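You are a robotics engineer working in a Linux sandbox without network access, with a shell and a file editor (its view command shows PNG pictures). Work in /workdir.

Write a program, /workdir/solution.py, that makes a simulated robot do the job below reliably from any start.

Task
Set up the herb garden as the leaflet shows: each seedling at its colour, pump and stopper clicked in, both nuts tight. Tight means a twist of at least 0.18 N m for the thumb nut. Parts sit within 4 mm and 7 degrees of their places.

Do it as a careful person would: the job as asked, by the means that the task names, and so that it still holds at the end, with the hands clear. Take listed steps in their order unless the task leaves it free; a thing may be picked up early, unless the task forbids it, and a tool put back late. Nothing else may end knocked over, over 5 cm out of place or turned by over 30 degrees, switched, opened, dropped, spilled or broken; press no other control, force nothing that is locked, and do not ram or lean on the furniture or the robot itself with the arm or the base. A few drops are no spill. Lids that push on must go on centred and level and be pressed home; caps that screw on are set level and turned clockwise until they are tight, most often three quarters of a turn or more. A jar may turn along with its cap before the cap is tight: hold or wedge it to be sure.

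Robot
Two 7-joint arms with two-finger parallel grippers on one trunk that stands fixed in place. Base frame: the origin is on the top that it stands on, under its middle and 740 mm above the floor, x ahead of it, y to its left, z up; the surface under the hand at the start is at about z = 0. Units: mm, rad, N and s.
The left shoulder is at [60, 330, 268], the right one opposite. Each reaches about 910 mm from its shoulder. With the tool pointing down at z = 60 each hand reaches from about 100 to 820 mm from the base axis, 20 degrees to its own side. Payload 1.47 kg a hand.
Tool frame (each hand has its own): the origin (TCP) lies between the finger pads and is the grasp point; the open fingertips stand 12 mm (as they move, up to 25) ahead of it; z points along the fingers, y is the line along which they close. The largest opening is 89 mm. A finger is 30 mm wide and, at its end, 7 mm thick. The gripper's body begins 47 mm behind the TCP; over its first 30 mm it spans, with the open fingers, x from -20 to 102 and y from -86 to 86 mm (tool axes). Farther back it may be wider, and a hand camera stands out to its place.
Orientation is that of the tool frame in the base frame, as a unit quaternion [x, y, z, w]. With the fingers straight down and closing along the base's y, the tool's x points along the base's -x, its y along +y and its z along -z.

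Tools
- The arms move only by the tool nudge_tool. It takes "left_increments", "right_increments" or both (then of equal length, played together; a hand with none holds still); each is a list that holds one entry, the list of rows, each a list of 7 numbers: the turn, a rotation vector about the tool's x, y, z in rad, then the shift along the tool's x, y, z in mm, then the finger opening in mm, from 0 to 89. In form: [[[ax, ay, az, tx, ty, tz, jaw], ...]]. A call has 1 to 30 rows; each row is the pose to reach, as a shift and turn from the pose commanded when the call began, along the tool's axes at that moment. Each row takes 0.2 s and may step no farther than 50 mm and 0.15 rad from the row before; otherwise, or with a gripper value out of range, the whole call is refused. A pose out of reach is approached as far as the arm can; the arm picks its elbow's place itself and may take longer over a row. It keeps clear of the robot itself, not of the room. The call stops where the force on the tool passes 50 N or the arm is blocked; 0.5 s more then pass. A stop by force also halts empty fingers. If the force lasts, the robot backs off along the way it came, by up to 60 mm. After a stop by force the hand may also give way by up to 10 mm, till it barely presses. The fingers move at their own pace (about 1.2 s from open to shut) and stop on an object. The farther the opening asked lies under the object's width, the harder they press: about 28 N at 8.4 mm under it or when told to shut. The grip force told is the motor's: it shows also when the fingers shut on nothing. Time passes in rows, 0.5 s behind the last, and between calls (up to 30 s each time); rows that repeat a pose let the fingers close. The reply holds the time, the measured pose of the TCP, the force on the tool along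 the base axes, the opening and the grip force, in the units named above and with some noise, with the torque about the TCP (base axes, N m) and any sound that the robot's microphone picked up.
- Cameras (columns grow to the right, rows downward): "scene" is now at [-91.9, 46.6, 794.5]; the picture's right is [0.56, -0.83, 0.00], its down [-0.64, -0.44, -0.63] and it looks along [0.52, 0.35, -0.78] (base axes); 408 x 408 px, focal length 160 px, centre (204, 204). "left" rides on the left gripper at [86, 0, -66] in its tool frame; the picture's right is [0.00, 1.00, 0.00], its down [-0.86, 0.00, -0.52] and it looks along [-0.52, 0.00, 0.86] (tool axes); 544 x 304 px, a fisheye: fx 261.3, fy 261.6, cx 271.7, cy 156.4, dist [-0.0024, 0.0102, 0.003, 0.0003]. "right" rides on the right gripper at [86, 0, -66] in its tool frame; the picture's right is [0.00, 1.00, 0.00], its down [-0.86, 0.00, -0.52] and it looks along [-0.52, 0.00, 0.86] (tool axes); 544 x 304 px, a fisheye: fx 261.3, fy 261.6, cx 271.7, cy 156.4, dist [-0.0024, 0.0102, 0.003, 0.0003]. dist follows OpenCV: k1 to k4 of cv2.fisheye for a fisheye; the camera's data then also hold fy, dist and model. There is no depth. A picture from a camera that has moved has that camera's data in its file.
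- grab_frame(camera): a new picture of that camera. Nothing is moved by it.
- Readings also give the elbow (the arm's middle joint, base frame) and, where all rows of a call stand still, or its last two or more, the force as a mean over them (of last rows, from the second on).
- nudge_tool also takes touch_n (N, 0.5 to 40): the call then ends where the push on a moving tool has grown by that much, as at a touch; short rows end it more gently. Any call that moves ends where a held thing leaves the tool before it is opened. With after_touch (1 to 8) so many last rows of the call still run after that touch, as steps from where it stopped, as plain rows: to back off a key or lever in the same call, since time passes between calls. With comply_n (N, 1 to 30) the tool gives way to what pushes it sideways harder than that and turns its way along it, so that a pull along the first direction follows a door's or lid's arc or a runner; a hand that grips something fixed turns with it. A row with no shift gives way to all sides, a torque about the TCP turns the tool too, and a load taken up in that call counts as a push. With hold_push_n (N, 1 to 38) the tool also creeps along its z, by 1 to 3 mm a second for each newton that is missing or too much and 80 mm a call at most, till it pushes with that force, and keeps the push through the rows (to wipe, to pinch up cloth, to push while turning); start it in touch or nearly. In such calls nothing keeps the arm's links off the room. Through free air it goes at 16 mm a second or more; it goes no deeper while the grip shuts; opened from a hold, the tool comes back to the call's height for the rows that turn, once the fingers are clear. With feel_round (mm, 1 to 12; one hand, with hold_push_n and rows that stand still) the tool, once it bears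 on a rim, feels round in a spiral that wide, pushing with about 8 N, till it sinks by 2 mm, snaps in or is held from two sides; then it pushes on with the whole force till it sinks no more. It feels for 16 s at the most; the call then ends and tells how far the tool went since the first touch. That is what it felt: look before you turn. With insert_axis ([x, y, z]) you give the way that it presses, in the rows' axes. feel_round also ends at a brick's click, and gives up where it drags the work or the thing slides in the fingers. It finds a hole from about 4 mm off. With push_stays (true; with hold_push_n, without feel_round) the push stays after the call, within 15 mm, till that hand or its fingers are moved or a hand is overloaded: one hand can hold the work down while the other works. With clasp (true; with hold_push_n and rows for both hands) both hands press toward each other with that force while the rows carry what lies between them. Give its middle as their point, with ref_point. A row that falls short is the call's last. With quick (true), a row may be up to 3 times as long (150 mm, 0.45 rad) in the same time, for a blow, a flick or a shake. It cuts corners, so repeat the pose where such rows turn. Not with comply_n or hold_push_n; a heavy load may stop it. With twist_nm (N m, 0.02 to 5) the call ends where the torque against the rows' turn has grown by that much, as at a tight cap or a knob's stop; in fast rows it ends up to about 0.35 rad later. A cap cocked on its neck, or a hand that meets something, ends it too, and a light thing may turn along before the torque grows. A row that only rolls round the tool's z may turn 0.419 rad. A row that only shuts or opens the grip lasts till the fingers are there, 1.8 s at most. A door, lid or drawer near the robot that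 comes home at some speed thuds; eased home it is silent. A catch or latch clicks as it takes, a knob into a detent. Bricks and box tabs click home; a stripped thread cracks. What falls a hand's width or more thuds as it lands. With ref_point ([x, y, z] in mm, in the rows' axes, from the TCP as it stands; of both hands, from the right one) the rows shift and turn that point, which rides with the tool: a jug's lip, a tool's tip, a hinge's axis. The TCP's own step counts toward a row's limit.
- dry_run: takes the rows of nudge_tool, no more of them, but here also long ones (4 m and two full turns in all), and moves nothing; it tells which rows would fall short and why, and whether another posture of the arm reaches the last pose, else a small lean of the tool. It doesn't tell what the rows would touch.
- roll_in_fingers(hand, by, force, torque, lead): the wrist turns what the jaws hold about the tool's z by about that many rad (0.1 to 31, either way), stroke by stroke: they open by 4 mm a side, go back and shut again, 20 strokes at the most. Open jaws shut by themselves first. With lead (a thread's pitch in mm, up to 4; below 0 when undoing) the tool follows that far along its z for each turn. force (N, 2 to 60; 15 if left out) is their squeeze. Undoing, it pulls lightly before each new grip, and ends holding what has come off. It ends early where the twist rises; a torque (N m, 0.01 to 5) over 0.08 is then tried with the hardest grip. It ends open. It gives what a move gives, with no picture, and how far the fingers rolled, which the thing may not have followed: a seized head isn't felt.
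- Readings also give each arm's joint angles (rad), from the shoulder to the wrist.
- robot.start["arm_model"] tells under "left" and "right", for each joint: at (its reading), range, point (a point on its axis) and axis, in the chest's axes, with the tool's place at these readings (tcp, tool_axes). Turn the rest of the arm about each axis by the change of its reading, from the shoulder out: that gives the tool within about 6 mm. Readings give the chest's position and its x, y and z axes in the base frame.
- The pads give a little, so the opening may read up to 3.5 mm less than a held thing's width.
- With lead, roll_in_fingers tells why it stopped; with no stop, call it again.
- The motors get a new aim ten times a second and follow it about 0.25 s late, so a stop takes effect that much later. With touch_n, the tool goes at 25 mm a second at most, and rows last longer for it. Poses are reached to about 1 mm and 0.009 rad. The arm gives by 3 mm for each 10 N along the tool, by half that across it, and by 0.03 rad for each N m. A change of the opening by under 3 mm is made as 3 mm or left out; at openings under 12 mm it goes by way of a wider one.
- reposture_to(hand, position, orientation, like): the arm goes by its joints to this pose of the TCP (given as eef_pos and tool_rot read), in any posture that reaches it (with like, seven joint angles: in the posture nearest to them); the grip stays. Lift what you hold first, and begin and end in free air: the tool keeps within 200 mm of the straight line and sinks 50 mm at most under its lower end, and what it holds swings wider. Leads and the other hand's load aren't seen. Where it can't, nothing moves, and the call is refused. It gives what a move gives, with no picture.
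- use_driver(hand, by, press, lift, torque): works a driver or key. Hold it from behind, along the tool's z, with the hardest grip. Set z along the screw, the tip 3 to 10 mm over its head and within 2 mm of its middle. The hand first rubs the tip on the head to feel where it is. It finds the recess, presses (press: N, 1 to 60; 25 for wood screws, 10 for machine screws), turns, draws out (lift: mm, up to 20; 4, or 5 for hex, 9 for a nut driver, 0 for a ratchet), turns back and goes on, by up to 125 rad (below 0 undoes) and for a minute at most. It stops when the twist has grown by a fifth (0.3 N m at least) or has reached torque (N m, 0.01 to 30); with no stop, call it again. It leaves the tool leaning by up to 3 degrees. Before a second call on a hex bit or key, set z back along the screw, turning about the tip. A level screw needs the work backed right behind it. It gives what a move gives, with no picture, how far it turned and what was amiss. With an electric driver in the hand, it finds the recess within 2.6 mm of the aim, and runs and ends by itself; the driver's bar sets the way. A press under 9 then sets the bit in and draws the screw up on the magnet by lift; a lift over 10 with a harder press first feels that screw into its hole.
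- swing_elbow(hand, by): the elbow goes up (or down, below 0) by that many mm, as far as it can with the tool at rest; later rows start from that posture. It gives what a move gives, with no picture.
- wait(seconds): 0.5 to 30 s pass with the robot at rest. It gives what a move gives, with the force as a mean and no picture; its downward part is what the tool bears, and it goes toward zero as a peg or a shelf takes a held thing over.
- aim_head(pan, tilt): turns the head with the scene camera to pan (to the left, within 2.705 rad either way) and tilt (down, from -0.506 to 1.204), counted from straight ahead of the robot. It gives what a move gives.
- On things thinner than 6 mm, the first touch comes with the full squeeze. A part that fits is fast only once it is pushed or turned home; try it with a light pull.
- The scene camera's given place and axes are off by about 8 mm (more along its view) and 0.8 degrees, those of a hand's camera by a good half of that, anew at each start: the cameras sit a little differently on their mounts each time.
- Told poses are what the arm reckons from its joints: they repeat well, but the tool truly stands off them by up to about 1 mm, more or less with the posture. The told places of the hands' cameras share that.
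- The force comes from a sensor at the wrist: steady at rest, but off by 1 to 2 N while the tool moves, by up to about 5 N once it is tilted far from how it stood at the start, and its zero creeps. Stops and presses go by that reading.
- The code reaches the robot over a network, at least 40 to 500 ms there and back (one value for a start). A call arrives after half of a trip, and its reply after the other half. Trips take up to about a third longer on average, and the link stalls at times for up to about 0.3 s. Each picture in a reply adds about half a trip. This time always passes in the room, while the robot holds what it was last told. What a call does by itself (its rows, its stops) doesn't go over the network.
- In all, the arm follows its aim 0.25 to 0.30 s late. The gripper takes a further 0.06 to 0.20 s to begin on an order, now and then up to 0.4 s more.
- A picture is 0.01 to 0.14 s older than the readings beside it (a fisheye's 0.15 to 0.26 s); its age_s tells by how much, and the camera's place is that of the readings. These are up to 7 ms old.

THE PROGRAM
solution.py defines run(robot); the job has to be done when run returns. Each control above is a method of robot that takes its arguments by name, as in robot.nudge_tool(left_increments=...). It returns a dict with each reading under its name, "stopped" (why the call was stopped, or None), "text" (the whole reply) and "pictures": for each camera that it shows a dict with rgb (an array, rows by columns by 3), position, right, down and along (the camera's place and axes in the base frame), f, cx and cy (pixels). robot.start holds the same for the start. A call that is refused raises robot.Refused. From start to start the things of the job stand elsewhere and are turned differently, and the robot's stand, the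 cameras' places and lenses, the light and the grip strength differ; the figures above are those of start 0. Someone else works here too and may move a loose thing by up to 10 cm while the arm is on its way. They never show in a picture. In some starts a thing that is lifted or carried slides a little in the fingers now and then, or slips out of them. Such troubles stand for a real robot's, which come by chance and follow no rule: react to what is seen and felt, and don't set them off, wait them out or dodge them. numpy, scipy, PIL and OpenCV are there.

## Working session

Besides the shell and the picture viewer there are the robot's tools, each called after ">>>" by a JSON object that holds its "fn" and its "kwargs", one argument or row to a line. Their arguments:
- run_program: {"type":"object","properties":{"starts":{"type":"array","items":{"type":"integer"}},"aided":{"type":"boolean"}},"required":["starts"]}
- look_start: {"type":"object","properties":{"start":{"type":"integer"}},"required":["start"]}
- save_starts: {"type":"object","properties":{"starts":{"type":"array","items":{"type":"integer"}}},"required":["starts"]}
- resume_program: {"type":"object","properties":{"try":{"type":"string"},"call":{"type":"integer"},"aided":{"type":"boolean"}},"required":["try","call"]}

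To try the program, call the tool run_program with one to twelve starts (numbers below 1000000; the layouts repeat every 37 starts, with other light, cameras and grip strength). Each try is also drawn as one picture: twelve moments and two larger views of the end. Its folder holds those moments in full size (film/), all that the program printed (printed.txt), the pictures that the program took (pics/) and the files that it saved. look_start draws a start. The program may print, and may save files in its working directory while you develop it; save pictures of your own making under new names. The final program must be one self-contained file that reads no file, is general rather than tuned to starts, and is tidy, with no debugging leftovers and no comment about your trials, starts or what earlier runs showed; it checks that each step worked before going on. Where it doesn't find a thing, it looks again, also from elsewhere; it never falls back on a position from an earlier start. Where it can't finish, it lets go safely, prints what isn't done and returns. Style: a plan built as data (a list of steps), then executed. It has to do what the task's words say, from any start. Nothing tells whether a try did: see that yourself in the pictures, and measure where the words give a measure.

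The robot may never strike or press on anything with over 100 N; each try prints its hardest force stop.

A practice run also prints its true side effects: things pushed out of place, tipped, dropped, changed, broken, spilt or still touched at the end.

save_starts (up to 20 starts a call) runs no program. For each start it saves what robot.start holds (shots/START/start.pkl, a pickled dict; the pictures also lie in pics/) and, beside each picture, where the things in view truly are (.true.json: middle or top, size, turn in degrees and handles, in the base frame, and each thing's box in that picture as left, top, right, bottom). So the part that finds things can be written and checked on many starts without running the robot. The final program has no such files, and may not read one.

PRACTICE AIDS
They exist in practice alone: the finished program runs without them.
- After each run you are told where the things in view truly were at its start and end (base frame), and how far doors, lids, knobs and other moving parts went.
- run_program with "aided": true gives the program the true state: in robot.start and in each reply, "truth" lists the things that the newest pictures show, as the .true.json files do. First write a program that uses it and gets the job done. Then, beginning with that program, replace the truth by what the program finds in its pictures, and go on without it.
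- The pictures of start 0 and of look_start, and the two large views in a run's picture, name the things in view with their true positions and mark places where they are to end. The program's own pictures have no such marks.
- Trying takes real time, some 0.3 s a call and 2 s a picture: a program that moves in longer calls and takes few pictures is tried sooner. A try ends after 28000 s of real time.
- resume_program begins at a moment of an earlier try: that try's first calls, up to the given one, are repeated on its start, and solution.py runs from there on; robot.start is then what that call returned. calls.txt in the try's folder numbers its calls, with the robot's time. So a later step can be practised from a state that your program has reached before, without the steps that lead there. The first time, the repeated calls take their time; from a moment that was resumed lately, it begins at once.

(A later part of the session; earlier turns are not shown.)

```bash
cd /workdir; cat src/a_geometry.py src/b_models.py
```

```text
"""Assembles the indoor herb garden in the order of its leaflet.

The hand cameras find every part by matching a model of it to their pictures.
Each part is picked up, checked in the fingers, set in its place and checked again.
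Lengths are in mm, angles in rad and forces in N; a pose is a 4 x 4 matrix.
"""
import contextlib
import copy
import functools
import itertools
from dataclasses import dataclass, replace
from typing import Callable

import cv2
import numpy as np
from scipy import ndimage
from scipy.spatial.transform import Rotation

DEG = np.pi / 180
UP = np.array([0.0, 0.0, 1.0])


# ---------------------------------------------------------------- geometry

def pose_of(point=(0, 0, 0), rotation=None):
    pose = np.eye(4)
    pose[:3, 3] = point
    if rotation is not None:
        pose[:3, :3] = rotation
    return pose


def shift(x=0.0, y=0.0, z=0.0):
    return pose_of((x, y, z))


def spin(x=0.0, y=0.0, z=0.0):
    return pose_of(rotation=Rotation.from_rotvec([x, y, z]).as_matrix())


def standing(point, yaw=0.0):
    return pose_of(point) @ spin(z=yaw)


def inverse(pose):
    return pose_of(-pose[:3, :3].T @ pose[:3, 3], pose[:3, :3].T)


def carry(pose, points):
    return np.asarray(points, float) @ pose[:3, :3].T + pose[:3, 3]


def raised(pose, height):
    return shift(z=height) @ pose


def origin(pose):
    return pose[:3, 3].copy()


def heading(pose):
    return np.arctan2(pose[1, 0], pose[0, 0])


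def lean(pose):
    return np.arccos(np.clip(pose[2, 2], -1, 1))


def turn_between(a, b):
    """The rotation vector from pose a to pose b, in a's axes."""
    return Rotation.from_matrix(a[:3, :3].T @ b[:3, :3]).as_rotvec()


def displaced(pose, step):
    """The pose after a shift step[:3] and a turn step[3:] in its own axes."""
    return pose @ pose_of(step[:3], Rotation.from_rotvec(step[3:6]).as_matrix())


def norm(vectors):
    return np.linalg.norm(vectors, axis=-1)


def unit(vectors):
    return vectors / np.maximum(norm(vectors), 1e-9)[..., None]


def wrap(angle):
    return (angle + np.pi) % (2 * np.pi) - np.pi


def tool_down(point, yaw, pitch=0.0):
    """A tool pose whose camera faces along yaw; pitch swings the fingers the same way."""
    return standing(point, yaw) @ spin(y=np.pi - pitch)


class Piece:
    """A convex prism or cone: the unit from which models, obstacles and the gripper are made.

    tone names its colour; a hollow piece is an opening in the solid piece listed before it.
    A crisp piece's outline shows even against its own tone, and a band has its tone only on its sides.
    """

    def __init__(self, outline, low, high, tone=None, taper=1.0, hollow=False, drawn=True, crisp=False, band=False, pose=None):
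        outline = np.asarray(outline, float)
        middle, count = outline.mean(0), len(outline)
        bottom = np.c_[middle + (outline - middle) * taper, np.full(count, low)]
        top = np.c_[outline, np.full(count, high)]
        if pose is not None:
            bottom, top = carry(pose, bottom), carry(pose, top)
        after = np.roll(np.arange(count), -1)
        axis = UP if pose is None else pose[:3, 2]
        self.normals = np.vstack([unit(np.cross(top[after] - top, top - bottom)), -axis, axis])
        self.offsets = np.sum(self.normals * np.vstack([top, bottom[0], top[0]]), 1)
        sides = np.arange(count)
        self.starts = np.vstack([top, bottom[after], bottom[after]])
        self.ends = np.vstack([top[after], bottom, top[after]])
        self.faces = np.vstack([np.c_[np.full(count, count + 1), sides],
                                np.c_[np.full(count, count), sides], np.c_[sides, after]])
        self.corners = np.vstack([bottom, top])
        self.tone, self.count = tone, count
        self.hollow, self.drawn, self.crisp, self.band = hollow, drawn and tone is not None, crisp, band

    def placed(self, pose):
        moved = copy.copy(self)
        moved.normals = self.normals @ pose[:3, :3].T
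        moved.offsets = self.offsets + moved.normals @ pose[:3, 3]
        moved.starts, moved.ends, moved.corners = (carry(pose, p) for p in (self.starts, self.ends, self.corners))
        return moved

    def distance(self, points):
        """A lower bound on the distance of points from the piece, negative inside."""
        return (points @ self.normals.T - self.offsets).max(-1)

    def crossing(self, eye, rays):
        """Where the lines eye + t * ray enter and leave the piece."""
        room = self.offsets - self.normals @ eye
        speed = rays @ self.normals.T
        time = room / np.where(np.abs(speed) < 1e-9, 1e-9, speed)
        return np.where(speed < -1e-9, time, -np.inf).max(-1), np.where(speed >= -1e-9, time, np.inf).min(-1)

    def outline(self, eye, spacing):
        """Points on the silhouette seen from eye, and the silhouette's direction at each."""
        facing = self.normals @ eye > self.offsets
        if self.hollow:
            facing[:self.count] = ~facing[:self.count]
        first, second = facing[self.faces[:, 0]], facing[self.faces[:, 1]]
        chosen = first != second
        if self.hollow:
            chosen[2 * self.count:] = False
        starts, runs = self.starts[chosen], (self.ends - self.starts)[chosen]
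        sense = np.where(first[chosen] != self.hollow, 1.0, -1.0)
        lengths = norm(runs)
        reach = np.cumsum(lengths)
        if not len(reach):
            return np.zeros((0, 3)), np.zeros((0, 3))
        along = np.arange(spacing / 2, reach[-1], spacing)
        index = np.searchsorted(reach, along)
        share = 1 - (reach[index] - along) / lengths[index]
        return starts[index] + runs[index] * share[:, None], unit(runs[index]) * sense[index, None]


def block(xs, ys, zs, tone=None, corner=0.0, **options):
    (x0, x1), (y0, y1) = sorted(xs), sorted(ys)
    outline = []
    for k, (x, y) in enumerate([(x1 - corner, y1 - corner), (x0 + corner, y1 - corner),
                                (x0 + corner, y0 + corner), (x1 - corner, y0 + corner)]):
        for angle in (k + np.linspace(0, 1, 4 if corner else 1)) * np.pi / 2:
            outline.append((x + corner * np.cos(angle), y + corner * np.sin(angle)))
    return Piece(outline, *sorted(zs), tone, **options)


def cone(radius, zs, tone=None, foot=None, at=(0, 0), **options):
    count = 32 if radius > 8 and tone else 16
    angles = np.arange(count) * 2 * np.pi / count
    outline = np.c_[np.cos(angles), np.sin(angles)] * radius * (1 + 3 / count ** 2) + at
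    return Piece(outline, *zs, tone, taper=(foot or radius) / radius, **options)


def around(size):
    return -size / 2, size / 2


def line_of(start, end, step, turn_step):
    """Evenly spaced poses on the straight way from start to end, without start."""
    run, turn = origin(end) - origin(start), turn_between(start, end)
    count = int(max(1, np.ceil(norm(run) / step), np.ceil(norm(turn) / turn_step)))
    return [shift(*run * k / count) @ start @ spin(*turn * k / count) for k in range(1, count + 1)]
# ---------------------------------------------------------------- the kit

SHADES = {
    "wood": [(124, 98, 73), (80, 62, 45), (165, 135, 105)],
    "white": [(195, 196, 192), (140, 140, 138)],
    "grey": [(72, 75, 79), (100, 101, 105)],
    "black": [(32, 30, 28), (16, 15, 14)],
    "green": [(63, 115, 68), (46, 62, 32), (75, 98, 56), (117, 149, 121)],
    "yellow": [(160, 134, 45), (104, 80, 24), (105, 80, 42)],
    "blue": [(47, 53, 75), (62, 66, 83), (125, 140, 187)],
    "purple": [(62, 40, 60), (153, 128, 185)],
    "red": [(145, 52, 43), (85, 35, 28)],
    "soil": [(34, 23, 14)],
}
TONES = {"shade": (120, 114, 107), "steel": (120, 120, 124), "mirror": (90, 76, 60),
         **{tone: shades[0] for tone, shades in SHADES.items()}}
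LOOKS = {"white": ("white", "grey"), "shade": ("white", "grey"), "steel": ("white", "grey", "blue"),
         "mirror": ("grey",), "grey": ("grey", "black", "blue"), "black": ("black", "grey"), "soil": ("soil", "black", "grey")}
WOOD = np.array(TONES["wood"], float)

HERBS = {"basil": "green", "thyme": "yellow", "mint": "blue", "sage": "purple"}
HOLES = {"basil": (-98.0, 2.0), "thyme": (-40.0, 2.0), "mint": (18.0, 2.0), "sage": (76.0, 2.0)}
RING_X, TANK_FLOOR, LEDGE, TANK_RIM = 120.0, 4.0, 60.0, 70.0
SOCKET_X, SOCKET_FLOOR, SOCKET_TOP = 164.0, 6.0, 60.0
DECK_LONG, DECK_WIDE = 290.0, 106.0
DECK_THICK, FIN_Y, FIN_THICK, FIN_TOP, STOPPER_X = 6.0, 41.6, 11.8, 24.0, 122.0
FLANGE, BASKET_RIM, BASKET_TOP, BASKET_FLOOR = 9.0, 40.0, 51.0, 3.0
POST_WIDE, POST_SHOULDER, POST_TOP = 16.0, 190.0, 218.0
LAMP_THICK, STUD_TOP, NUT_TOP, NUT_SEAT = 16.0, 12.0, 19.0, 14.0
ENDS = (-1, 1)


def white_block(xs, ys, height, corner=0.0):
    """A white block of which only the top's outline is reliable, as its sides lie in shade."""
    return [block(xs, ys, (height - 0.5, height), "white", corner),
            block(xs, ys, (0, height - 0.5), "shade", corner, drawn=False)]


def tank_model():
    inside = around(294), around(108.4)
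    pieces = []
    for piece in white_block(around(299.5), around(114.7), TANK_RIM, 7.5):
        pieces += [piece, block(*inside, (TANK_FLOOR, TANK_RIM), corner=5, hollow=True)]
    pieces += [block(*inside, (0, TANK_FLOOR + 0.1), "white", drawn=False),
               cone(21, (TANK_FLOOR, 12.2), "green", at=(RING_X, 0)),
               cone(17.85, (TANK_FLOOR, 12.2), "green", at=(RING_X, 0), hollow=True)]
    for end in ENDS:
        pieces += white_block((end * 150, end * 178), around(28), SOCKET_TOP)
    return pieces


def deck_model():
    plate = (0, DECK_THICK)
    pieces = [block(around(DECK_LONG), around(DECK_WIDE), plate, "grey"), cone(9.5, plate, "grey", at=(STOPPER_X, 0), hollow=True)]
    pieces += [cone(20, plate, "grey", at=hole, hollow=True) for hole in HOLES.values()]
    pieces += [block(around(139), np.add(FIN_Y, around(FIN_THICK)), (DECK_THICK, FIN_TOP), "grey")]
    return pieces + [block(np.add(HOLES[herb][0], around(46.3)), (-47.25, -29), (DECK_THICK, DECK_THICK + 0.2), tone)
                     for herb, tone in HERBS.items()]


def lamp_model():
    top = (LAMP_THICK, LAMP_THICK + 0.1)
    return [*white_block(around(360), around(46), LAMP_THICK), block(around(259), around(22.75), top, "green"),
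            *(cone(4, top, "black", at=(end * SOCKET_X, 0)) for end in ENDS)]


def seedling_model(tone):
    return [cone(16.9, (39.5, 64), tone, foot=15.8, band=True), cone(15.5, (0, 39.5), "soil", foot=11),
            cone(5, (68, 80), "green", drawn=False)]


def post_model():
    """Its sides mirror the table, so only its ends are gone by."""
    square, rim = (around(POST_WIDE), around(POST_WIDE)), POST_SHOULDER - 0.5
    return [block(*square, (rim, POST_SHOULDER), "steel"), cone(3, (POST_SHOULDER, POST_TOP), "steel"),
            block(*square, (172, rim), "mirror"), block(*square, (8, 172), "mirror", drawn=False), block(*square, (0, 8), "mirror")]


def lying_post_model():
    """The side that lies uppermost mirrors the light."""
    face, side = POST_WIDE / 2 - 0.5, (around(POST_WIDE), (0, POST_SHOULDER))
    return [block((face, POST_WIDE / 2), *side, "steel"), cone(3, (POST_SHOULDER, POST_TOP), "mirror"),
            block((-POST_WIDE / 2, face), *side, "mirror", drawn=False)]


def stopper_model(tab):
    return [cone(13, (10, 12.2), "red"), tab, cone(9.6, (0, 10), "red", foot=7.3)]


def leaflet_model():
    slope = spin(y=-np.pi / 3)
    return [block((0, 297), around(420), (-1, 0), "white", pose=slope),
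            *(block((x, x + 30), around(420), (-2, -1), "white", pose=slope, drawn=False) for x in (0, 130, 267))]


def tank_hull():
    walls = [block(around(300), (end * 54.2, end * 57.5), (0, TANK_RIM)) for end in ENDS]
    walls += [block((end * 147, end * 150), around(115), (0, TANK_RIM)) for end in ENDS]
    return walls + [block((end * 150, end * 178), around(28), (0, SOCKET_TOP)) for end in ENDS]


@dataclass(eq=False)
class Kind:
    """What a sort of part looks like, the room that it takes and how it is held.

    sides counts the turns about z that look alike; 0 stands for round. It is looked for on a support, with
    some play in height and lean. The fingers close along its y on a width about y = across, with their tips
    at one of the heights holds and slides along x; to keep clear of a neighbour they may lean sideways by one
    of the rolls. A part that has tipped over by tilt degrees is a kind of its own, held at z = waist.
    """
    model: list
    hull: list
    count: int = 1
    sides: int = 0
    support: float = 0.0
    play: tuple = (0.0, 0.0)
    width: float = 0.0
    across: float = 0.0
    holds: tuple = ()
    slides: tuple = (0,)
    rolls: tuple = (0,)
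    squeeze: float = 10.0
    tilt: float = 0.0
    waist: float = 0.0

    def __post_init__(self):
        self.corners = np.vstack([piece.corners for piece in self.hull])
        self.height = self.corners[:, 2].max()
        self.turns = np.array([spin(z=2 * np.pi * k / (self.sides or 24)) for k in range(self.sides or 24)])
        tipped = spin(y=-self.tilt * DEG) @ shift(z=-self.height / 2)
        self.rest = raised(tipped, -carry(tipped, self.corners)[:, 2].min())
        resting = carry(self.rest, self.corners)
        self.reach, self.top = norm(resting[:, :2]).max(), resting[:, 2].max()
        self.facets = 1 if self.tilt % 180 else self.sides

    def headings(self, step):
        """Turns about the vertical that give all its different looks."""
        return np.arange(0, 2 * np.pi / self.facets, step) if self.facets else np.zeros(1)


KINDS = {
    "lamp": Kind(lamp_model(), [block(around(360), around(46), (0, LAMP_THICK))],
                 sides=2, support=12, play=(10, 0.15), width=46, holds=(2.5, 6, 9), slides=(0, -25, 25), rolls=(0, -0.12, 0.12)),
    "deck": Kind(deck_model(), [block(around(DECK_LONG), around(DECK_WIDE), (0, DECK_THICK)),
                                block(around(140), np.add(FIN_Y, around(FIN_THICK)), (0, FIN_TOP))],
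                 sides=1, support=12, play=(10, 0.1), width=FIN_THICK, across=FIN_Y, holds=(8.5,),
                 slides=(0, -15, 15, -30, 30, -42, 42, -54, 54)),
    "tank": Kind(tank_model(), tank_hull(), sides=1),
    "carton": Kind([*(block(around(126), around(388), (z, z + 1), tone, drawn=False) for z, tone in ((0, "white"), (152, "green"))),
                    block(around(126), around(388), (0, 153), "green")], [block(around(140), around(410), (0, 160))], sides=2),
    "leaflet": Kind(leaflet_model(), [Piece([(-5, 0), (200, 0), (157, 266), (145, 266)], *around(434), pose=spin(x=np.pi / 2))],
                    sides=1),
    "stopper": Kind(stopper_model(block(around(22), around(7.7), (12.2, 24.8), "red")),
                    [cone(13, (0, 12)), block(around(21), around(8), (12, 26))], sides=2, width=8, holds=(13.5,)),
    **{herb: Kind(seedling_model(tone), [cone(17, (0, 64.5), foot=13), cone(15, (64.5, 86))],
                  support=2, play=(1, 0), width=32.5, holds=(51.5,), squeeze=3) for herb, tone in reversed(HERBS.items())},
    "basket": Kind([cone(23.6, (BASKET_RIM, BASKET_TOP), "black"), cone(19.5, (0, BASKET_RIM), "black", foot=14)],
                   [cone(23.6, (BASKET_RIM, BASKET_TOP)), cone(20, (0, BASKET_RIM), foot=14)],
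                   count=4, width=47.2, holds=(41.5,), squeeze=4),
    "pump": Kind([cone(16.4, (0, 34.5), "black"), cone(4.75, (34.5, 45.3), "green")], [cone(16.6, (0, 35)), cone(5, (35, 46))],
                 width=33.6, holds=(18, 6)),
    "nut": Kind([cone(12.2, (NUT_TOP - 0.1, NUT_TOP), "green", crisp=True), cone(12.1, (1.5, NUT_TOP - 0.1), "green", foot=12.6)],
                [cone(14, (0, NUT_TOP))], count=2, width=27.5, holds=(4,)),
    "post": Kind(post_model(),
                 [block(around(POST_WIDE), around(POST_WIDE), (0, POST_SHOULDER)), cone(3, (POST_SHOULDER, POST_TOP))],
                 count=2, sides=4, support=6, width=POST_WIDE, holds=(158, 168)),
}


def toppled(name, tilt, waist, **changes):
    return replace(KINDS[name], tilt=tilt, waist=waist, support=0, play=(0, 0), holds=(2, 7), slides=(0, -5, -10), **changes)


LYING_TABS = {60: cone(8, (12.2, 24.8), "red", drawn=False), 124.5: block(around(7.7), around(22.5), (12.2, 24.8), "red")}
TOPPLED = {
    "stopper": [toppled("stopper", tilt, 11, model=stopper_model(tab), hull=stopper_model(tab), width=26)
                for tilt, tab in LYING_TABS.items()],
    **{herb: [toppled(herb, 83, 48)] for herb in HERBS},
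    "basket": [toppled("basket", 77, 44)],
    "pump": [toppled("pump", 90, 18)],
    "nut": [toppled("nut", 90, 11), toppled("nut", 180, 9)],
    "post": [toppled("post", 90, 125, model=lying_post_model(), hull=KINDS["post"].hull[:1])],
}
ATTITUDES = {name: [kind, *TOPPLED.get(name, [])] for name, kind in KINDS.items()}
STUD = [block((-16, 16), around(46), (-1, 0), "white", drawn=False), cone(4, (0, 0.1), "black"), cone(2.8, (0, STUD_TOP), "grey")]


@dataclass(eq=False)
class Thing:
    """One part or fixture, and the base to which it has been fitted. One that is askew may lie at any height and lean."""
    name: str
    pose: np.ndarray = None
    base: "Thing" = None
    askew: bool = False

    @property
    def root(self):
        return self.base.root if self.base else self

    @property
    def kind(self):
        return min(ATTITUDES[self.name], key=lambda kind: abs(kind.tilt * DEG - lean(self.pose)))

    @property
    def middle(self):
        return carry(self.pose, (0, 0, self.kind.height / 2))


# ---------------------------------------------------------------- the gripper

CAMERA = pose_of((86, 0, -66)) @ spin(y=-0.5435) @ spin(z=np.pi / 2)


def finger_tips(opening):
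    """How far the fingertips stand ahead of the TCP."""
    return 12 + 13 * np.sqrt(max(0.0, 1 - (opening / 89) ** 2))


def finger_pieces(opening):
    """The fingers as they hide things from the hand's own camera."""
    tip, inner = finger_tips(opening), opening / 2
    pieces = []
    for side in ENDS:
        pieces += [block((-16.5, 16.5), (side * (inner - 0.5), side * (inner + 8.5)), (tip - 22, tip + 1)),
                   block((-17, 17), (side * (inner - 0.5), side * (inner + 14)), (tip - 64, tip - 18)),
                   block((-17, 17), (side * (inner - 2), side * (inner + 24)), (tip - 70, tip - 34))]
    return pieces


OPEN_FINGERS = [block(around(28.5), (side * 44.5, side * 51.3), zs, tone) for side in ENDS
                for zs, tone in (((-7, 11.3), "black"), ((-40, -7), None))]


def shell(xs, ys, zs, spacing):
    """Points on the surface of a box, as balls of no radius."""
    axes = [np.linspace(low, high, int(np.ceil(abs(high - low) / spacing)) + 1) for low, high in (xs, ys, zs)]
    grid = np.stack(np.meshgrid(*axes, [0.0], indexing="ij"), -1)[..., 0, :]
    outer = np.ones(grid.shape[:3], bool)
    outer[1:-1, 1:-1, 1:-1] = False
    return grid[outer]


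def rod(start, end, radius, count):
    return np.c_[np.linspace(start, end, count), np.full(count, radius)]


@functools.cache
def gripper_balls(opening):
    """The gripper's shape as rows of x, y, z and radius in the tool frame."""
    tip, inner = finger_tips(opening), opening / 2
    knuckle = (0, 44 + 0.385 * opening, tip - 67 - 0.145 * opening)
    half = np.vstack([shell(around(30), (inner, inner + 7.3), (tip - 20, tip), 8),
                      shell(around(30), (inner + 4, inner + 13), (tip - 46, tip - 28), 15),
                      rod((0, inner + 11, tip - 47), knuckle, 9, 5), rod(knuckle, (0, 45, -82), 9, 3)])
    return np.vstack([half, half * (1, -1, 1, 1),
                      shell((-23, 31), around(104), (-75, -47), 15), shell((-34, 36), around(100), (-150, -92), 20),
                      shell((-58, -33), around(32), (-119, -82), 16), shell((80, 111), around(28), (-96, -65), 15),
                      rod((38, 0, -120), (85, 0, -88), 9, 4), rod((0, 0, -170), (0, 0, -250), 46, 3)])


def part_balls(kind):
    """Points on the edges of a part's hull, for checking its way while it is carried."""
    points = [np.linspace(a, b, int(norm(b - a) / 25) + 2) for piece in kind.hull
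              for a, b in zip(piece.starts, piece.ends) if piece.count == 4 or norm(b - a) > 9]
    return np.pad(np.vstack(points), ((0, 0), (0, 1)))
```

```bash
cd /workdir; cat src/c_vision.py src/d_finding.py
```

```text
# ---------------------------------------------------------------- pictures

def hues(colours):
    """Two coordinates of colour that do not change with brightness."""
    logs = np.log(np.asarray(colours, np.float32) + 4)
    return np.stack([logs[..., 0] - logs[..., 1], logs[..., 2] - logs[..., 1]], -1)


def features(colours):
    colours = np.asarray(colours, np.float32)
    return np.concatenate([hues(colours), 0.25 * np.log(colours[..., 1:2] + 4)], -1)


class View:
    """A picture with its camera's pose. Colours are scaled so that the table has its nominal tone."""

    def __init__(self, picture, tool=None, opening=None, mount=None, gains=1.0):
        axes = np.array([picture["right"], picture["down"], picture["along"]]).T
        self.told = pose_of(picture["position"], Rotation.from_matrix(axes).as_matrix())
        self.mount = np.zeros(6) if mount is None else mount
        self.focal = np.array([picture["f"], picture.get("fy", picture["f"])])
        self.centre = np.array([picture["cx"], picture["cy"]])
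        self.dist = np.array(picture["dist"]) if picture.get("model") == "fisheye" else None
        self.rgb = picture["rgb"].astype(np.float32) * np.float32(gains)
        self.size = np.array(self.rgb.shape[1::-1])
        self.tool = tool
        self.screens = [] if tool is None else [(finger_pieces(opening), tool)]

    @property
    def pose(self):
        return displaced(self.told, self.mount)

    def project(self, points, pose=None):
        local = carry(inverse(self.pose if pose is None else pose), points)
        if self.dist is None:
            scale = 1 / np.maximum(local[..., 2], 1e-3)
        else:
            radius = np.maximum(np.hypot(local[..., 0], local[..., 1]), 1e-9)
            angle = np.arctan2(radius, local[..., 2])
            scale = angle * np.polyval([*self.dist[::-1], 1], angle * angle) / radius
        return self.centre + self.focal * local[..., :2] * scale[..., None]

    def rays(self, pixels):
        flat = (np.asarray(pixels, float) - self.centre) / self.focal
        radius = np.maximum(norm(flat), 1e-9)
        angle = np.arctan(radius) if self.dist is None else radius
        for _ in range(0 if self.dist is None else 5):
            angle = radius / np.polyval([*self.dist[::-1], 1], angle * angle)
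        local = np.concatenate([flat * (np.sin(angle) / radius)[..., None], np.cos(angle)[..., None]], -1)
        return local @ self.pose[:3, :3].T

    def onto(self, pixels, height):
        """Where the rays through pixels meet a level plane."""
        rays, eye = self.rays(pixels), origin(self.pose)
        return eye + rays * ((height - eye[2]) / np.minimum(rays[..., 2], -1e-3))[..., None]

    def holds(self, pixels, border=3):
        inside = np.all((pixels > border) & (pixels < self.size - 1 - border), -1)
        return inside if self.dist is None else inside & (norm(pixels - self.centre) < 272 - border)

    def indices(self, pixels):
        """The rows and columns nearest to pixels."""
        return tuple(np.moveaxis(np.clip(pixels + 0.5, 0, self.size - 1).astype(int), -1, 0)[::-1])

    def sample(self, pixels, image=None):
        image = self.rgb if image is None else image
        flat = np.float32(pixels).reshape(-1, 2)
        padded = np.zeros((-(-len(flat) // 1024) * 1024 or 1024, 2), np.float32)
        padded[:len(flat)] = flat
        values = cv2.remap(image, padded.reshape(-1, 1024, 2), None, cv2.INTER_LINEAR)
        return values.reshape(len(padded), -1)[:len(flat)].reshape(np.shape(pixels)[:-1] + image.shape[2:])

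    def blurred(self):
        return cv2.GaussianBlur(self.rgb, (0, 0), 1.0)

    def tones(self):
        """For each pixel the index of its tone in SHADES, or -1 where it shows nothing of the room."""
        samples = features([shade for shades in SHADES.values() for shade in shades])
        owners = np.repeat(np.arange(len(SHADES)), [len(shades) for shades in SHADES.values()])
        likeness = features(cv2.GaussianBlur(self.rgb, (0, 0), 0.7)) @ samples.T - 0.5 * np.sum(samples ** 2, 1)
        tones = owners[likeness.argmax(-1)].astype(np.int16)
        tones[~self.holds(np.indices(self.size).T, 0)] = -1
        for pieces, place in self.screens:
            tones[self.silhouette(pieces, place)] = -1
        return tones

    def showing(self, tone):
        return np.isin(self.tones, [list(SHADES).index(look) for look in LOOKS.get(tone, [tone])])

    def silhouette(self, pieces, pose):
        mask = np.zeros(self.rgb.shape[:2], np.uint8)
        for piece in pieces:
            points = carry(pose, np.linspace(piece.starts, piece.ends, 5).reshape(-1, 3))
            points = points[carry(inverse(self.pose), points)[:, 2] > 10]
            if len(points):
                cv2.fillConvexPoly(mask, cv2.convexHull(np.int32(self.project(points) + 0.5)), 1)
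        return mask > 0

    def bareness(self, pieces, pose):
        """For each pixel that a model would fill: whether it shows the bare table instead."""
        filled = self.silhouette([piece for piece in pieces if piece.drawn and piece.tone != "mirror"], pose)
        return self.showing("wood")[filled & (self.tones >= 0)]


def first_hits(pieces, eye, rays):
    """For each line eye + t * ray: the least t at which it meets the model, and the piece met."""
    nearest, which = np.full(len(rays), np.inf), np.full(len(rays), -1)
    holes = []
    for index, piece in reversed(list(enumerate(pieces))):
        enter, leave = piece.crossing(eye, rays)
        if piece.hollow:
            holes.append((enter, leave))
            continue
        for hole_enter, hole_leave in holes:
            enter = np.where((hole_enter <= enter + 1e-6) & (enter < hole_leave), hole_leave, enter)
        met = (enter < leave - 1e-6) & (leave > 0) & (enter < nearest)
        nearest[met], which[met], holes = enter[met], index, []
    return nearest, which


@functools.cache
def contrast(inside, outside):
    """How an edge between two tones shows: colour weights, then a mark for each tone that can only be its inside.

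    The weights answer to the inside tone but hardly to shadows on the outside one. A mirror or a crease has none.
    """
    if "mirror" in (inside, outside) or inside == outside:
        return np.zeros(len(SHADES) + 4)
    own = [tone in LOOKS.get(inside, [inside]) and tone not in LOOKS.get(outside, [outside]) for tone in SHADES]
    inside, outside = np.array(TONES[inside], float), np.array(TONES[outside], float)
    hue = inside - unit(outside) * (inside @ unit(outside))
    return np.r_[unit(hue if norm(hue) > 20 else hue + 0.15 * (inside - outside)), own, 0]


@dataclass
class Edges:
    """Points on a model's visible outlines (model frame), their directions and contrasts."""
    points: np.ndarray
    runs: np.ndarray
    contrasts: np.ndarray

    def seen(self, view, poses):
        """The points' pixels and the outlines' outward normals in the picture, for one pose or a list of them."""
        turns, shifts = np.swapaxes(poses[..., :3, :3], -1, -2), poses[..., None, :3, 3]
        pixels = view.project(self.points @ turns + shifts)
        run = unit(view.project((self.points + self.runs * 0.5) @ turns + shifts) - pixels)
        return pixels, np.stack([-run[..., 1], run[..., 0]], -1)

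    def steps(self, view, pixels, normals, inside, outside):
        """The steps in colour across pixels (rows of one for each point) and how strongly they speak for the edges."""
        step, weights = inside - outside, self.contrasts[:, :3]
        drop = np.where(weights.any(1), np.sum(step * weights, -1), 0.6 * norm(step) - 3)
        beyond = view.tones[view.indices(pixels + 2.5 * normals)]
        within = self.contrasts[:, 3:][np.arange(len(weights)), beyond]
        return drop, drop * (1 - 0.9 * within) / (0.6 * np.sqrt((inside + outside).mean(-1) / 2 + 20))


def visible_edges(pieces, pose, view, others=(), spacing=2.5):
    """The outlines of a model that a view shows against another tone. others holds (pieces, pose) of things around."""
    eye = carry(inverse(pose), origin(view.pose))
    found = []
    for index, piece in enumerate(pieces):
        if piece.drawn:
            step = max(norm(piece.corners.mean(0) - eye) / view.focal[0] * spacing, np.ptp(piece.corners, axis=0).max() / 70)
            points, runs = piece.outline(eye, step)
            found.append((points, runs, np.full(len(points), index)))
    points, runs, owner = (np.concatenate(column) for column in zip(*found))
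    keep = view.holds(view.project(carry(pose, points)), 5)
    points, runs, owner = points[keep], runs[keep], owner[keep]
    rays = points - eye
    outward = unit(np.cross(rays, runs)) * norm(rays)[:, None] / view.focal[0]
    names = np.array([piece.tone for piece in pieces] + ["wood"], object)
    depth, outside = first_hits(pieces, eye, rays + outward * 1.2)
    inside = first_hits(pieces, eye, rays - outward * 0.5)[1]
    keep, behind = (depth > 0.97) & (inside >= 0) & (names[inside] == names[owner]), names[outside]
    for other, place in [*view.screens, *others]:
        if other is not pieces:
            local = inverse(place) @ pose
            for side in (-2, 2):
                reach, met = first_hits(other, carry(local, eye), (rays + outward * side) @ local[:3, :3].T)
                keep &= reach > 0.985
            nearer = reach < depth
            depth[nearer], behind[nearer] = reach[nearer], [other[index].tone for index in met[nearer]]
    keep &= np.array([tone is not None and (tone != names[k] or pieces[k].crisp) for tone, k in zip(behind, owner)], bool)
    contrasts = [contrast(own, tone) for own, tone in zip(names[owner[keep]], behind[keep])]
    return Edges(points[keep], runs[keep], np.reshape(contrasts, (-1, len(SHADES) + 4)))


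def trust_in(strength):
    return 1 - 1 / (1 + np.maximum(strength, 0) ** 2)


def find_edges(view, edges, pose, span):
    """Searches across each predicted edge: the pixel found, its normal and how much to trust it."""
    pixels, normals = edges.seen(view, pose)
    steps = np.arange(-span - 1.5, span + 1.6, 0.5)
    sideways = np.stack([normals[:, 1], -normals[:, 0]], -1)
    line = pixels + steps[:, None, None] * normals
    colours = sum(view.sample(line + sideways * k) for k in (-1, 0, 1)) / 3
    colours = ndimage.gaussian_filter1d(colours, 1.0, axis=0, mode="nearest")
    drop, strength = edges.steps(view, line[2:-2], normals, colours[:-4], colours[4:])
    before, middle, after, steps = drop[:-2], drop[1:-1], drop[2:], steps[3:-3]
    peaks = np.where((middle >= before) & (middle > after), strength[1:-1], 0)
    best = np.argmax(peaks * np.exp(-0.5 * (steps[:, None] / span) ** 2), 0), np.arange(len(pixels))
    a, b, c = before[best], middle[best], after[best]
    offset = steps[best[0]] + np.clip(0.25 * (a - c) / np.minimum(a - 2 * b + c, -1e-6), -0.25, 0.25)
    return pixels + offset[:, None] * normals, normals, trust_in(peaks[best])


def sweep(pieces, pose, views, reach, others=(), about=None):
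    """The pose with the strongest edges among many that lie within reach along and about the axes of about."""
    about = pose if about is None else about
    steps = (2 * (np.arange(1500)[:, None] * np.sqrt([2, 3, 5, 7, 11, 13]) + 0.5) % 2 - 1) * reach
    outlines = [(view, visible_edges(pieces, pose, view, others, 5.0)) for view in views]
    for _ in range(2):
        moves = np.tile(np.eye(4), (len(steps), 1, 1))
        moves[:, :3, 3], moves[:, :3, :3] = steps[:, :3], Rotation.from_rotvec(steps[:, 3:]).as_matrix()
        poses, scores = about @ moves @ inverse(about) @ pose, np.zeros(len(steps))
        for view, edges in outlines:
            if len(edges.points):
                pixels, normals = edges.seen(view, poses)
                sides = (view.sample(pixels + normals * k, view.blurred) for k in (-1.5, 1.5))
                scores += trust_in(0.6 * edges.steps(view, pixels, normals, *sides)[1]).sum(1)
        order = np.argsort(-scores)
        steps = (steps[order[:6], None] + 0.15 * steps[:100]).reshape(-1, 6)
    return poses[order[0]]


@dataclass
class Fit:
    pose: np.ndarray
    quality: float
    count: int
    spread: np.ndarray


def fit_model(pieces, pose, views, freedom, spans=(6, 4, 2.5, 2), others=(), about=None, calibrate=None):
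    """Moves a model till its outlines lie on the pictures' edges, searching the spans in pixels in turn.

    freedom is how far it may be off along and about the axes of the frame about (0: not at all).
    With calibrate, likewise for the camera, the views' common mount is corrected too.
    """
    prior = np.concatenate([freedom, np.zeros(6) if calibrate is None else calibrate])
    free = np.flatnonzero(prior)
    state = np.concatenate([np.zeros(6), views[0].mount])
    about = pose if about is None else about
    offset = inverse(about) @ pose
    for span in spans:
        pose = displaced(about, state) @ offset
        matches = []
        for view in views:
            edges = visible_edges(pieces, pose, view, others)
            if len(edges.points):
                matches.append((view, edges.points, *find_edges(view, edges, pose, span)))
        if sum(len(match[1]) for match in matches) < 8:
            return Fit(pose, 0.0, 0, np.array(freedom, float))
        trust = np.concatenate([match[4] for match in matches])

        def misses(values):
            moved = displaced(about, values) @ offset
            return np.concatenate([
                np.sum((view.project(carry(moved, points), None if calibrate is None else displaced(view.told, values[6:]))
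                        - found) * normals, 1) for view, points, found, normals, _ in matches])

        miss = misses(state)
        slopes = np.stack([(misses(state + np.eye(12)[k] * prior[k] * 0.01) - miss) * 100 for k in free], 1)
        step = np.zeros(len(free))
        for width in np.geomspace(span, max(span / 4, 0.6), 6):
            weight = trust / (1 + ((miss + slopes @ step) / width) ** 2) ** 2
            information = slopes.T @ (slopes * weight[:, None]) + np.eye(len(free))
            step = -np.linalg.solve(information, slopes.T @ (weight * miss) + state[free] / prior[free])
        state[free] += step * prior[free]
        miss = miss + slopes @ step
        if calibrate is not None:
            views[0].mount[:] = state[6:]
    spread = np.zeros(12)
    spread[free] = np.sqrt(np.diag(np.linalg.inv(information))) * prior[free]
    return Fit(displaced(about, state) @ offset, float(np.mean(trust * np.exp(-0.5 * miss ** 2))), len(miss), spread[:6])
# ---------------------------------------------------------------- finding things

BY_THE_WALL = {"leaflet": 225, "carton": 100}
SMALL = 50


def white_balance(picture, before=None):
    """Gains that give the wooden table its nominal tone.

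    The table is the warmest large area of a picture, or the area that the gains before would suit.
    """
    colours = cv2.blur(picture["rgb"].astype(np.float32), (3, 3)).reshape(-1, 3)
    colours = colours[colours[:, 1] > 25]
    warmth = np.log((colours[:, 0] + 1) / (colours[:, 2] + 1))
    mode = np.percentile(warmth, 92) if before is None else np.log(before[2] / before[0] * WOOD[0] / WOOD[2])
    for _ in range(4):
        wood = np.abs(warmth - mode) < 0.15
        if wood.sum() < 3000:
            return np.ones(3) if before is None else before
        mode = np.median(warmth[wood])
    return WOOD / np.median(colours[wood], 0)


def find_mount(picture, tool, gains):
    """A fit whose pose is the shift of a hand's camera from its told place, going by the open fingers in a picture."""
    view = View(picture, gains=gains)
    rough = sweep(OPEN_FINGERS, tool, [view], np.array([10, 10, 20, 0, 0, 0]), about=view.told)
    fit = fit_model(OPEN_FINGERS, rough, [view], np.array([4, 4, 6, 0, 0, 0]), (5, 3, 2, 2), about=view.told)
    fit.pose = inverse(view.told) @ tool @ inverse(fit.pose) @ view.told
    return fit


def level_grid(frame, xs, ys, cell):
    xs, ys = np.meshgrid(np.arange(*xs, cell), np.arange(*ys, cell), indexing="ij")
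    return carry(frame, np.stack([xs, ys, np.zeros(xs.shape)], -1))


def find_wall(views):
    """The frame of the table's far edge, where the wall stands: x points into the wall."""
    grid = level_grid(np.eye(4), (-900, 1400), (-1400, 1400), 10.0)
    wooden = np.zeros(grid.shape[:2], bool)
    for view in views:
        pixels = view.project(grid)
        colours = view.sample(pixels, cv2.blur(view.rgb, (3, 3)))
        alike = (norm(hues(colours) - hues(WOOD)) < 0.11) & (colours[..., 1] > 40)
        wooden |= ndimage.binary_opening(alike & view.holds(pixels), iterations=2)
    patches, _ = ndimage.label(ndimage.binary_dilation(wooden, iterations=12))
    points = grid[wooden & (patches == np.argmax(np.bincount(patches[wooden])))][::3]
    yaws = np.arange(-70, 70, 0.5) * DEG
    near, far = np.percentile(points[:, :2] @ [np.cos(yaws), np.sin(yaws)], [0.3, 99.7], axis=0)
    best = np.argmin(far - near)
    return spin(z=yaws[best]) @ shift(x=far[best])


class Chart:
    """What several views together say about a level grid of places."""

    def __init__(self, views, frame, xs, ys, cell):
        self.views, self.frame, self.cell = views, frame, cell
        self.grid = level_grid(frame, xs, ys, cell)
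        self.claimed = [np.zeros(view.tones.shape, bool) for view in views]
        self.layers, self.findings = {}, {}

    def claim(self, pieces, pose, tones):
        """Takes the pixels that a known thing explains out of the evidence."""
        for view, claimed in zip(self.views, self.claimed):
            covered = cv2.dilate(np.uint8(view.silhouette(pieces, pose)), np.ones((7, 7))) > 0
            for tone in tones:
                claimed |= covered & view.showing(tone)
        self.findings.clear()

    def layer(self, height):
        """For each view: the pixel numbers of the places at a height, the weights of their votes and how slanting the sight is."""
        if height not in self.layers:
            points, self.layers[height] = self.grid + height * UP, []
            for view in self.views:
                pixels, rays = view.project(points), points - origin(view.pose)
                where = np.int32(np.ravel_multi_index(view.indices(pixels), view.tones.shape))
                weight = np.minimum(450 / norm(rays), 2) ** 3 * view.holds(pixels, 1) * (view.tones.take(where) >= 0)
                self.layers[height].append((where, np.float16(weight), np.float16(1 - unit(rays)[..., 2] ** 2)))
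        return self.layers[height]

    def evidence(self, tone, height, band=False):
        """From 1 where the views agree on a tone at a height to -1 where they see the table. A band shows only from the side."""
        if (tone, height, band) not in self.findings:
            votes, total = 0, 0.05
            for view, claimed, (pixels, weight, slant) in zip(self.views, self.claimed, self.layer(height)):
                alike = cv2.dilate(np.uint8(view.showing(tone) & ~claimed), cv2.getStructuringElement(cv2.MORPH_ELLIPSE, (5, 5)))
                vote = np.where(alike, np.float32(1), -np.float32(view.showing("wood"))).take(pixels)
                weight = np.float32(weight) * (np.minimum(3 * slant, 1) if band else 1)
                votes, total = votes + weight * vote, total + weight * (0.25 + 0.75 * np.abs(vote))
            self.findings[tone, height, band] = votes / total
        return self.findings[tone, height, band]

    def bare_spots(self):
        """Places on a coarse grid, as rows of x, y and the radius of bare table round them."""
        votes = sum(weight * (view.showing("wood").take(pixels) - 0.6) for view, (pixels, weight, _) in zip(self.views, self.layer(0)))
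        radius = ndimage.distance_transform_edt(np.pad(ndimage.binary_closing(votes > 0.02), 1))[1:-1, 1:-1] * self.cell
        return np.dstack([self.grid[..., :2], radius])[::8, ::8].reshape(-1, 3)

    def stencil(self, corners, size, margin=0.0):
        stencil = np.zeros((size, size), np.uint8)
        outline = cv2.convexHull(np.int32((corners[:, 1::-1] / self.cell + size // 2) * 16))
        cv2.fillConvexPoly(stencil, outline, 255, shift=4)
        if margin:
            cv2.polylines(stencil, [outline], True, 255, round(2 * margin / self.cell), shift=4)
        return stencil.astype(np.float32)

    def scores(self, pieces):
        """How well the pieces would explain the views with their origin at each place."""
        def mean(evidence, stencil):
            return cv2.filter2D(evidence, -1, stencil / stencil.sum(), borderType=cv2.BORDER_CONSTANT)

        corners = np.vstack([piece.corners for piece in pieces])
        size = 2 * int((norm(corners[:, :2]).max() + 30) / self.cell) + 1
        marks = []
        for piece in pieces:
            low, high = piece.corners[:, 2].min(), piece.corners[:, 2].max()
            if piece.tone not in (None, "shade", "soil", "mirror") and high - low < 55:
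                stencil, band = self.stencil(piece.corners, size), piece.band and piece.normals[-1, 2] > 0.9
                marks.append((min(np.count_nonzero(stencil) * self.cell ** 2, 1200) ** 0.5,
                              self.evidence(piece.tone, 6 * round(max((low + high) / 2, high - 12) / 6), band), stencil))
        inside = sum(weight * np.log(np.maximum(mean(evidence, stencil), 0) + 0.01) for weight, evidence, stencil in marks)
        rim = self.stencil(corners, size, 26) - self.stencil(corners, size, 12)
        return np.exp(inside / sum(mark[0] for mark in marks)) * ((1 - mean(marks[0][1], rim)) / 2) ** 3

    def peaks(self, kind, yaws=None):
        """Likely poses of a kind of part, each with its score."""
        rest, yaws = raised(kind.rest, kind.support), kind.headings(min(12 / kind.reach, 0.4)) if yaws is None else yaws
        scores = np.array([self.scores([piece.placed(spin(z=yaw) @ rest) for piece in kind.model]) for yaw in yaws])
        best, turns = scores.max(0), heading(self.frame) + yaws[scores.argmax(0)]
        tops = (best == ndimage.maximum_filter(best, int(max(kind.reach, 30) / self.cell))) & (best > 0.04)
        return [(score, standing(point, yaw) @ rest) for score, point, yaw in zip(best[tops], self.grid[tops], turns[tops])]


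def measure(thing, views, slack, others=(), calibrate=None, turned=False):
    """Fits a resting thing to the views, starting up to slack mm off and, if turned, at any heading."""
    kind, middle = thing.kind, thing.middle
    askew = thing.askew and len(views) > 1
    rise, tilt = (slack, 0.25) if askew else kind.play if thing.base is None else (0, 0)
    yaws = kind.headings(np.pi / 6 if kind.reach < SMALL else np.pi)
    twist = min(slack / kind.reach, 0.3) if kind.facets else 0
    freedom, about = np.array([slack, slack, rise, tilt, tilt, twist]), standing(middle)
    pixels = max(views[0].focal[0] * slack / min(norm(middle - origin(view.pose)) for view in views), 3)
    fits = []
    for yaw in yaws if turned else [0]:
        start = standing(middle, yaw) @ shift(*-middle) @ thing.pose
        starts = [(start, [*np.geomspace(pixels, 2, 2 + int(2 * np.log(pixels))), 2])]
        if calibrate is None and len(views) < 4:
            starts.append((sweep(kind.model, start, views, freedom * (1, 1, *[askew] * 3, 1), others, about), (3, 2, 2)))
        fits += [fit_model(kind.model, pose, views, freedom, spans, others, standing(carry(pose, (0, 0, kind.height / 2))), calibrate)
                 for pose, spans in starts]
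    for fit in fits:
        bare = np.concatenate([view.bareness(kind.model, fit.pose) for view in views])
        fit.quality *= np.clip((0.85 - bare.sum() / max(len(bare), 1)) / 0.3, 0, 1)
    doubt = 0.15 if len(views) == 1 else 0
    return max(fits, key=lambda fit: fit.quality * fit.count ** 0.3 * (1 - doubt * (fit.pose[:3, 2] @ thing.pose[:3, 2] < 0.8)))


def measure_held(kind, pose, pads, view, others):
    """Fits a held part twice: as it was gripped, and as it may have sagged and swung about the level frame pads since."""
    steady = fit_model(kind.model, pose, [view], np.array([1, 0.5, 0, 0, 0.01, 0]), (3, 2, 2), others, pads)
    reach = np.array([4, 1, 7, 0.08 * (kind.reach > SMALL), min(0.3, 20 / kind.reach), 0])
    slid = []
    for share in (1, 0.7):
        pose = sweep(kind.model, slid[0].pose if slid else raised(pose, -5), [view], reach * share, others, pads)
        slid.append(fit_model(kind.model, pose, [view], reach / 3, (4, 3, 2, 2), others, pads))
    return steady, max(slid, key=lambda fit: fit.quality)


def right_way_round(nut, view):
    """A nut's pose, turned end for end if the end that a view shows has its threaded hole where it should not, or lacks it."""
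    facing = unit(origin(view.pose) - nut.middle) @ nut.pose[:3, 2]
    end = nut.pose @ shift(z=NUT_TOP * (facing > 0))
    rings = np.array([cone(radius, (0, 1)).corners[:16] for radius in (1, 2.5, 7.5)])
    greens = view.sample(view.project(carry(end, rings)))[..., 1]
    hole = np.percentile(greens[:2], 20) < 0.65 * np.percentile(greens[2], 25)
    return nut.pose @ shift(z=NUT_TOP) @ spin(y=np.pi) if abs(facing) > 0.35 and hole == (facing > 0) else nut.pose


def search(chart, things, robot, trust, spilt):
    """Gives poses to the things that have none, as far as the chart shows them, and returns their scores.

    Nothing is looked for in the robot's solids; trust weighs the places that are left.
    Only the pump may be lying on its side, unless things have been spilt.
    """
    taken, scores = list(robot), {}

    def claim(thing):
        kind = thing.kind
        chart.claim(kind.hull + kind.model, thing.pose, {piece.tone for piece in kind.model if piece.tone})
        lowered = raised(thing.pose, -carry(thing.pose, kind.corners)[:, 2].min())
        taken.extend(piece.placed(lowered) for piece in kind.hull)

    def possible(guess):
        if guess.name in BY_THE_WALL:
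            return abs(carry(inverse(chart.frame), origin(guess.pose))[0] + BY_THE_WALL[guess.name]) < 70
        return all(solid.distance(guess.middle * (1, 1, 0) + UP) > 8 for solid in taken)

    @functools.cache
    def fitted(guess):
        return measure(guess, chart.views, 25 if guess.name in BY_THE_WALL else 12 if guess.kind.reach > SMALL else 6)

    chart.claim(robot, np.eye(4), ["white"])
    for thing in things:
        if thing.pose is not None:
            claim(thing)
    for name, kinds in ATTITUDES.items():
        missing = [thing for thing in things if thing.name == name and thing.pose is None]
        if not missing:
            continue
        yaws = np.arange(-12, 13, 2) * DEG if name in BY_THE_WALL else None
        guesses = {Thing(name, pose): score for kind in kinds if kind.tilt == 0 or kind.facets and (spilt or name == "pump")
                   for score, pose in chart.peaks(kind, yaws) if score > 0.06 or name in BY_THE_WALL}
        hopes = {guess: score * trust(guess.middle) for guess, score in guesses.items()}
        for thing in missing:
            rivals = list(itertools.islice(filter(possible, sorted(hopes, key=hopes.get, reverse=True)), 4))
            if rivals:
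                best = max((guess for guess in rivals if hopes[guess] > 0.4 * hopes[rivals[0]]),
                           key=lambda guess: hopes[guess] * (fitted(guess).quality + 0.1))
                thing.pose, scores[thing] = fitted(best).pose, guesses[best]
                claim(thing)
    return scores
```

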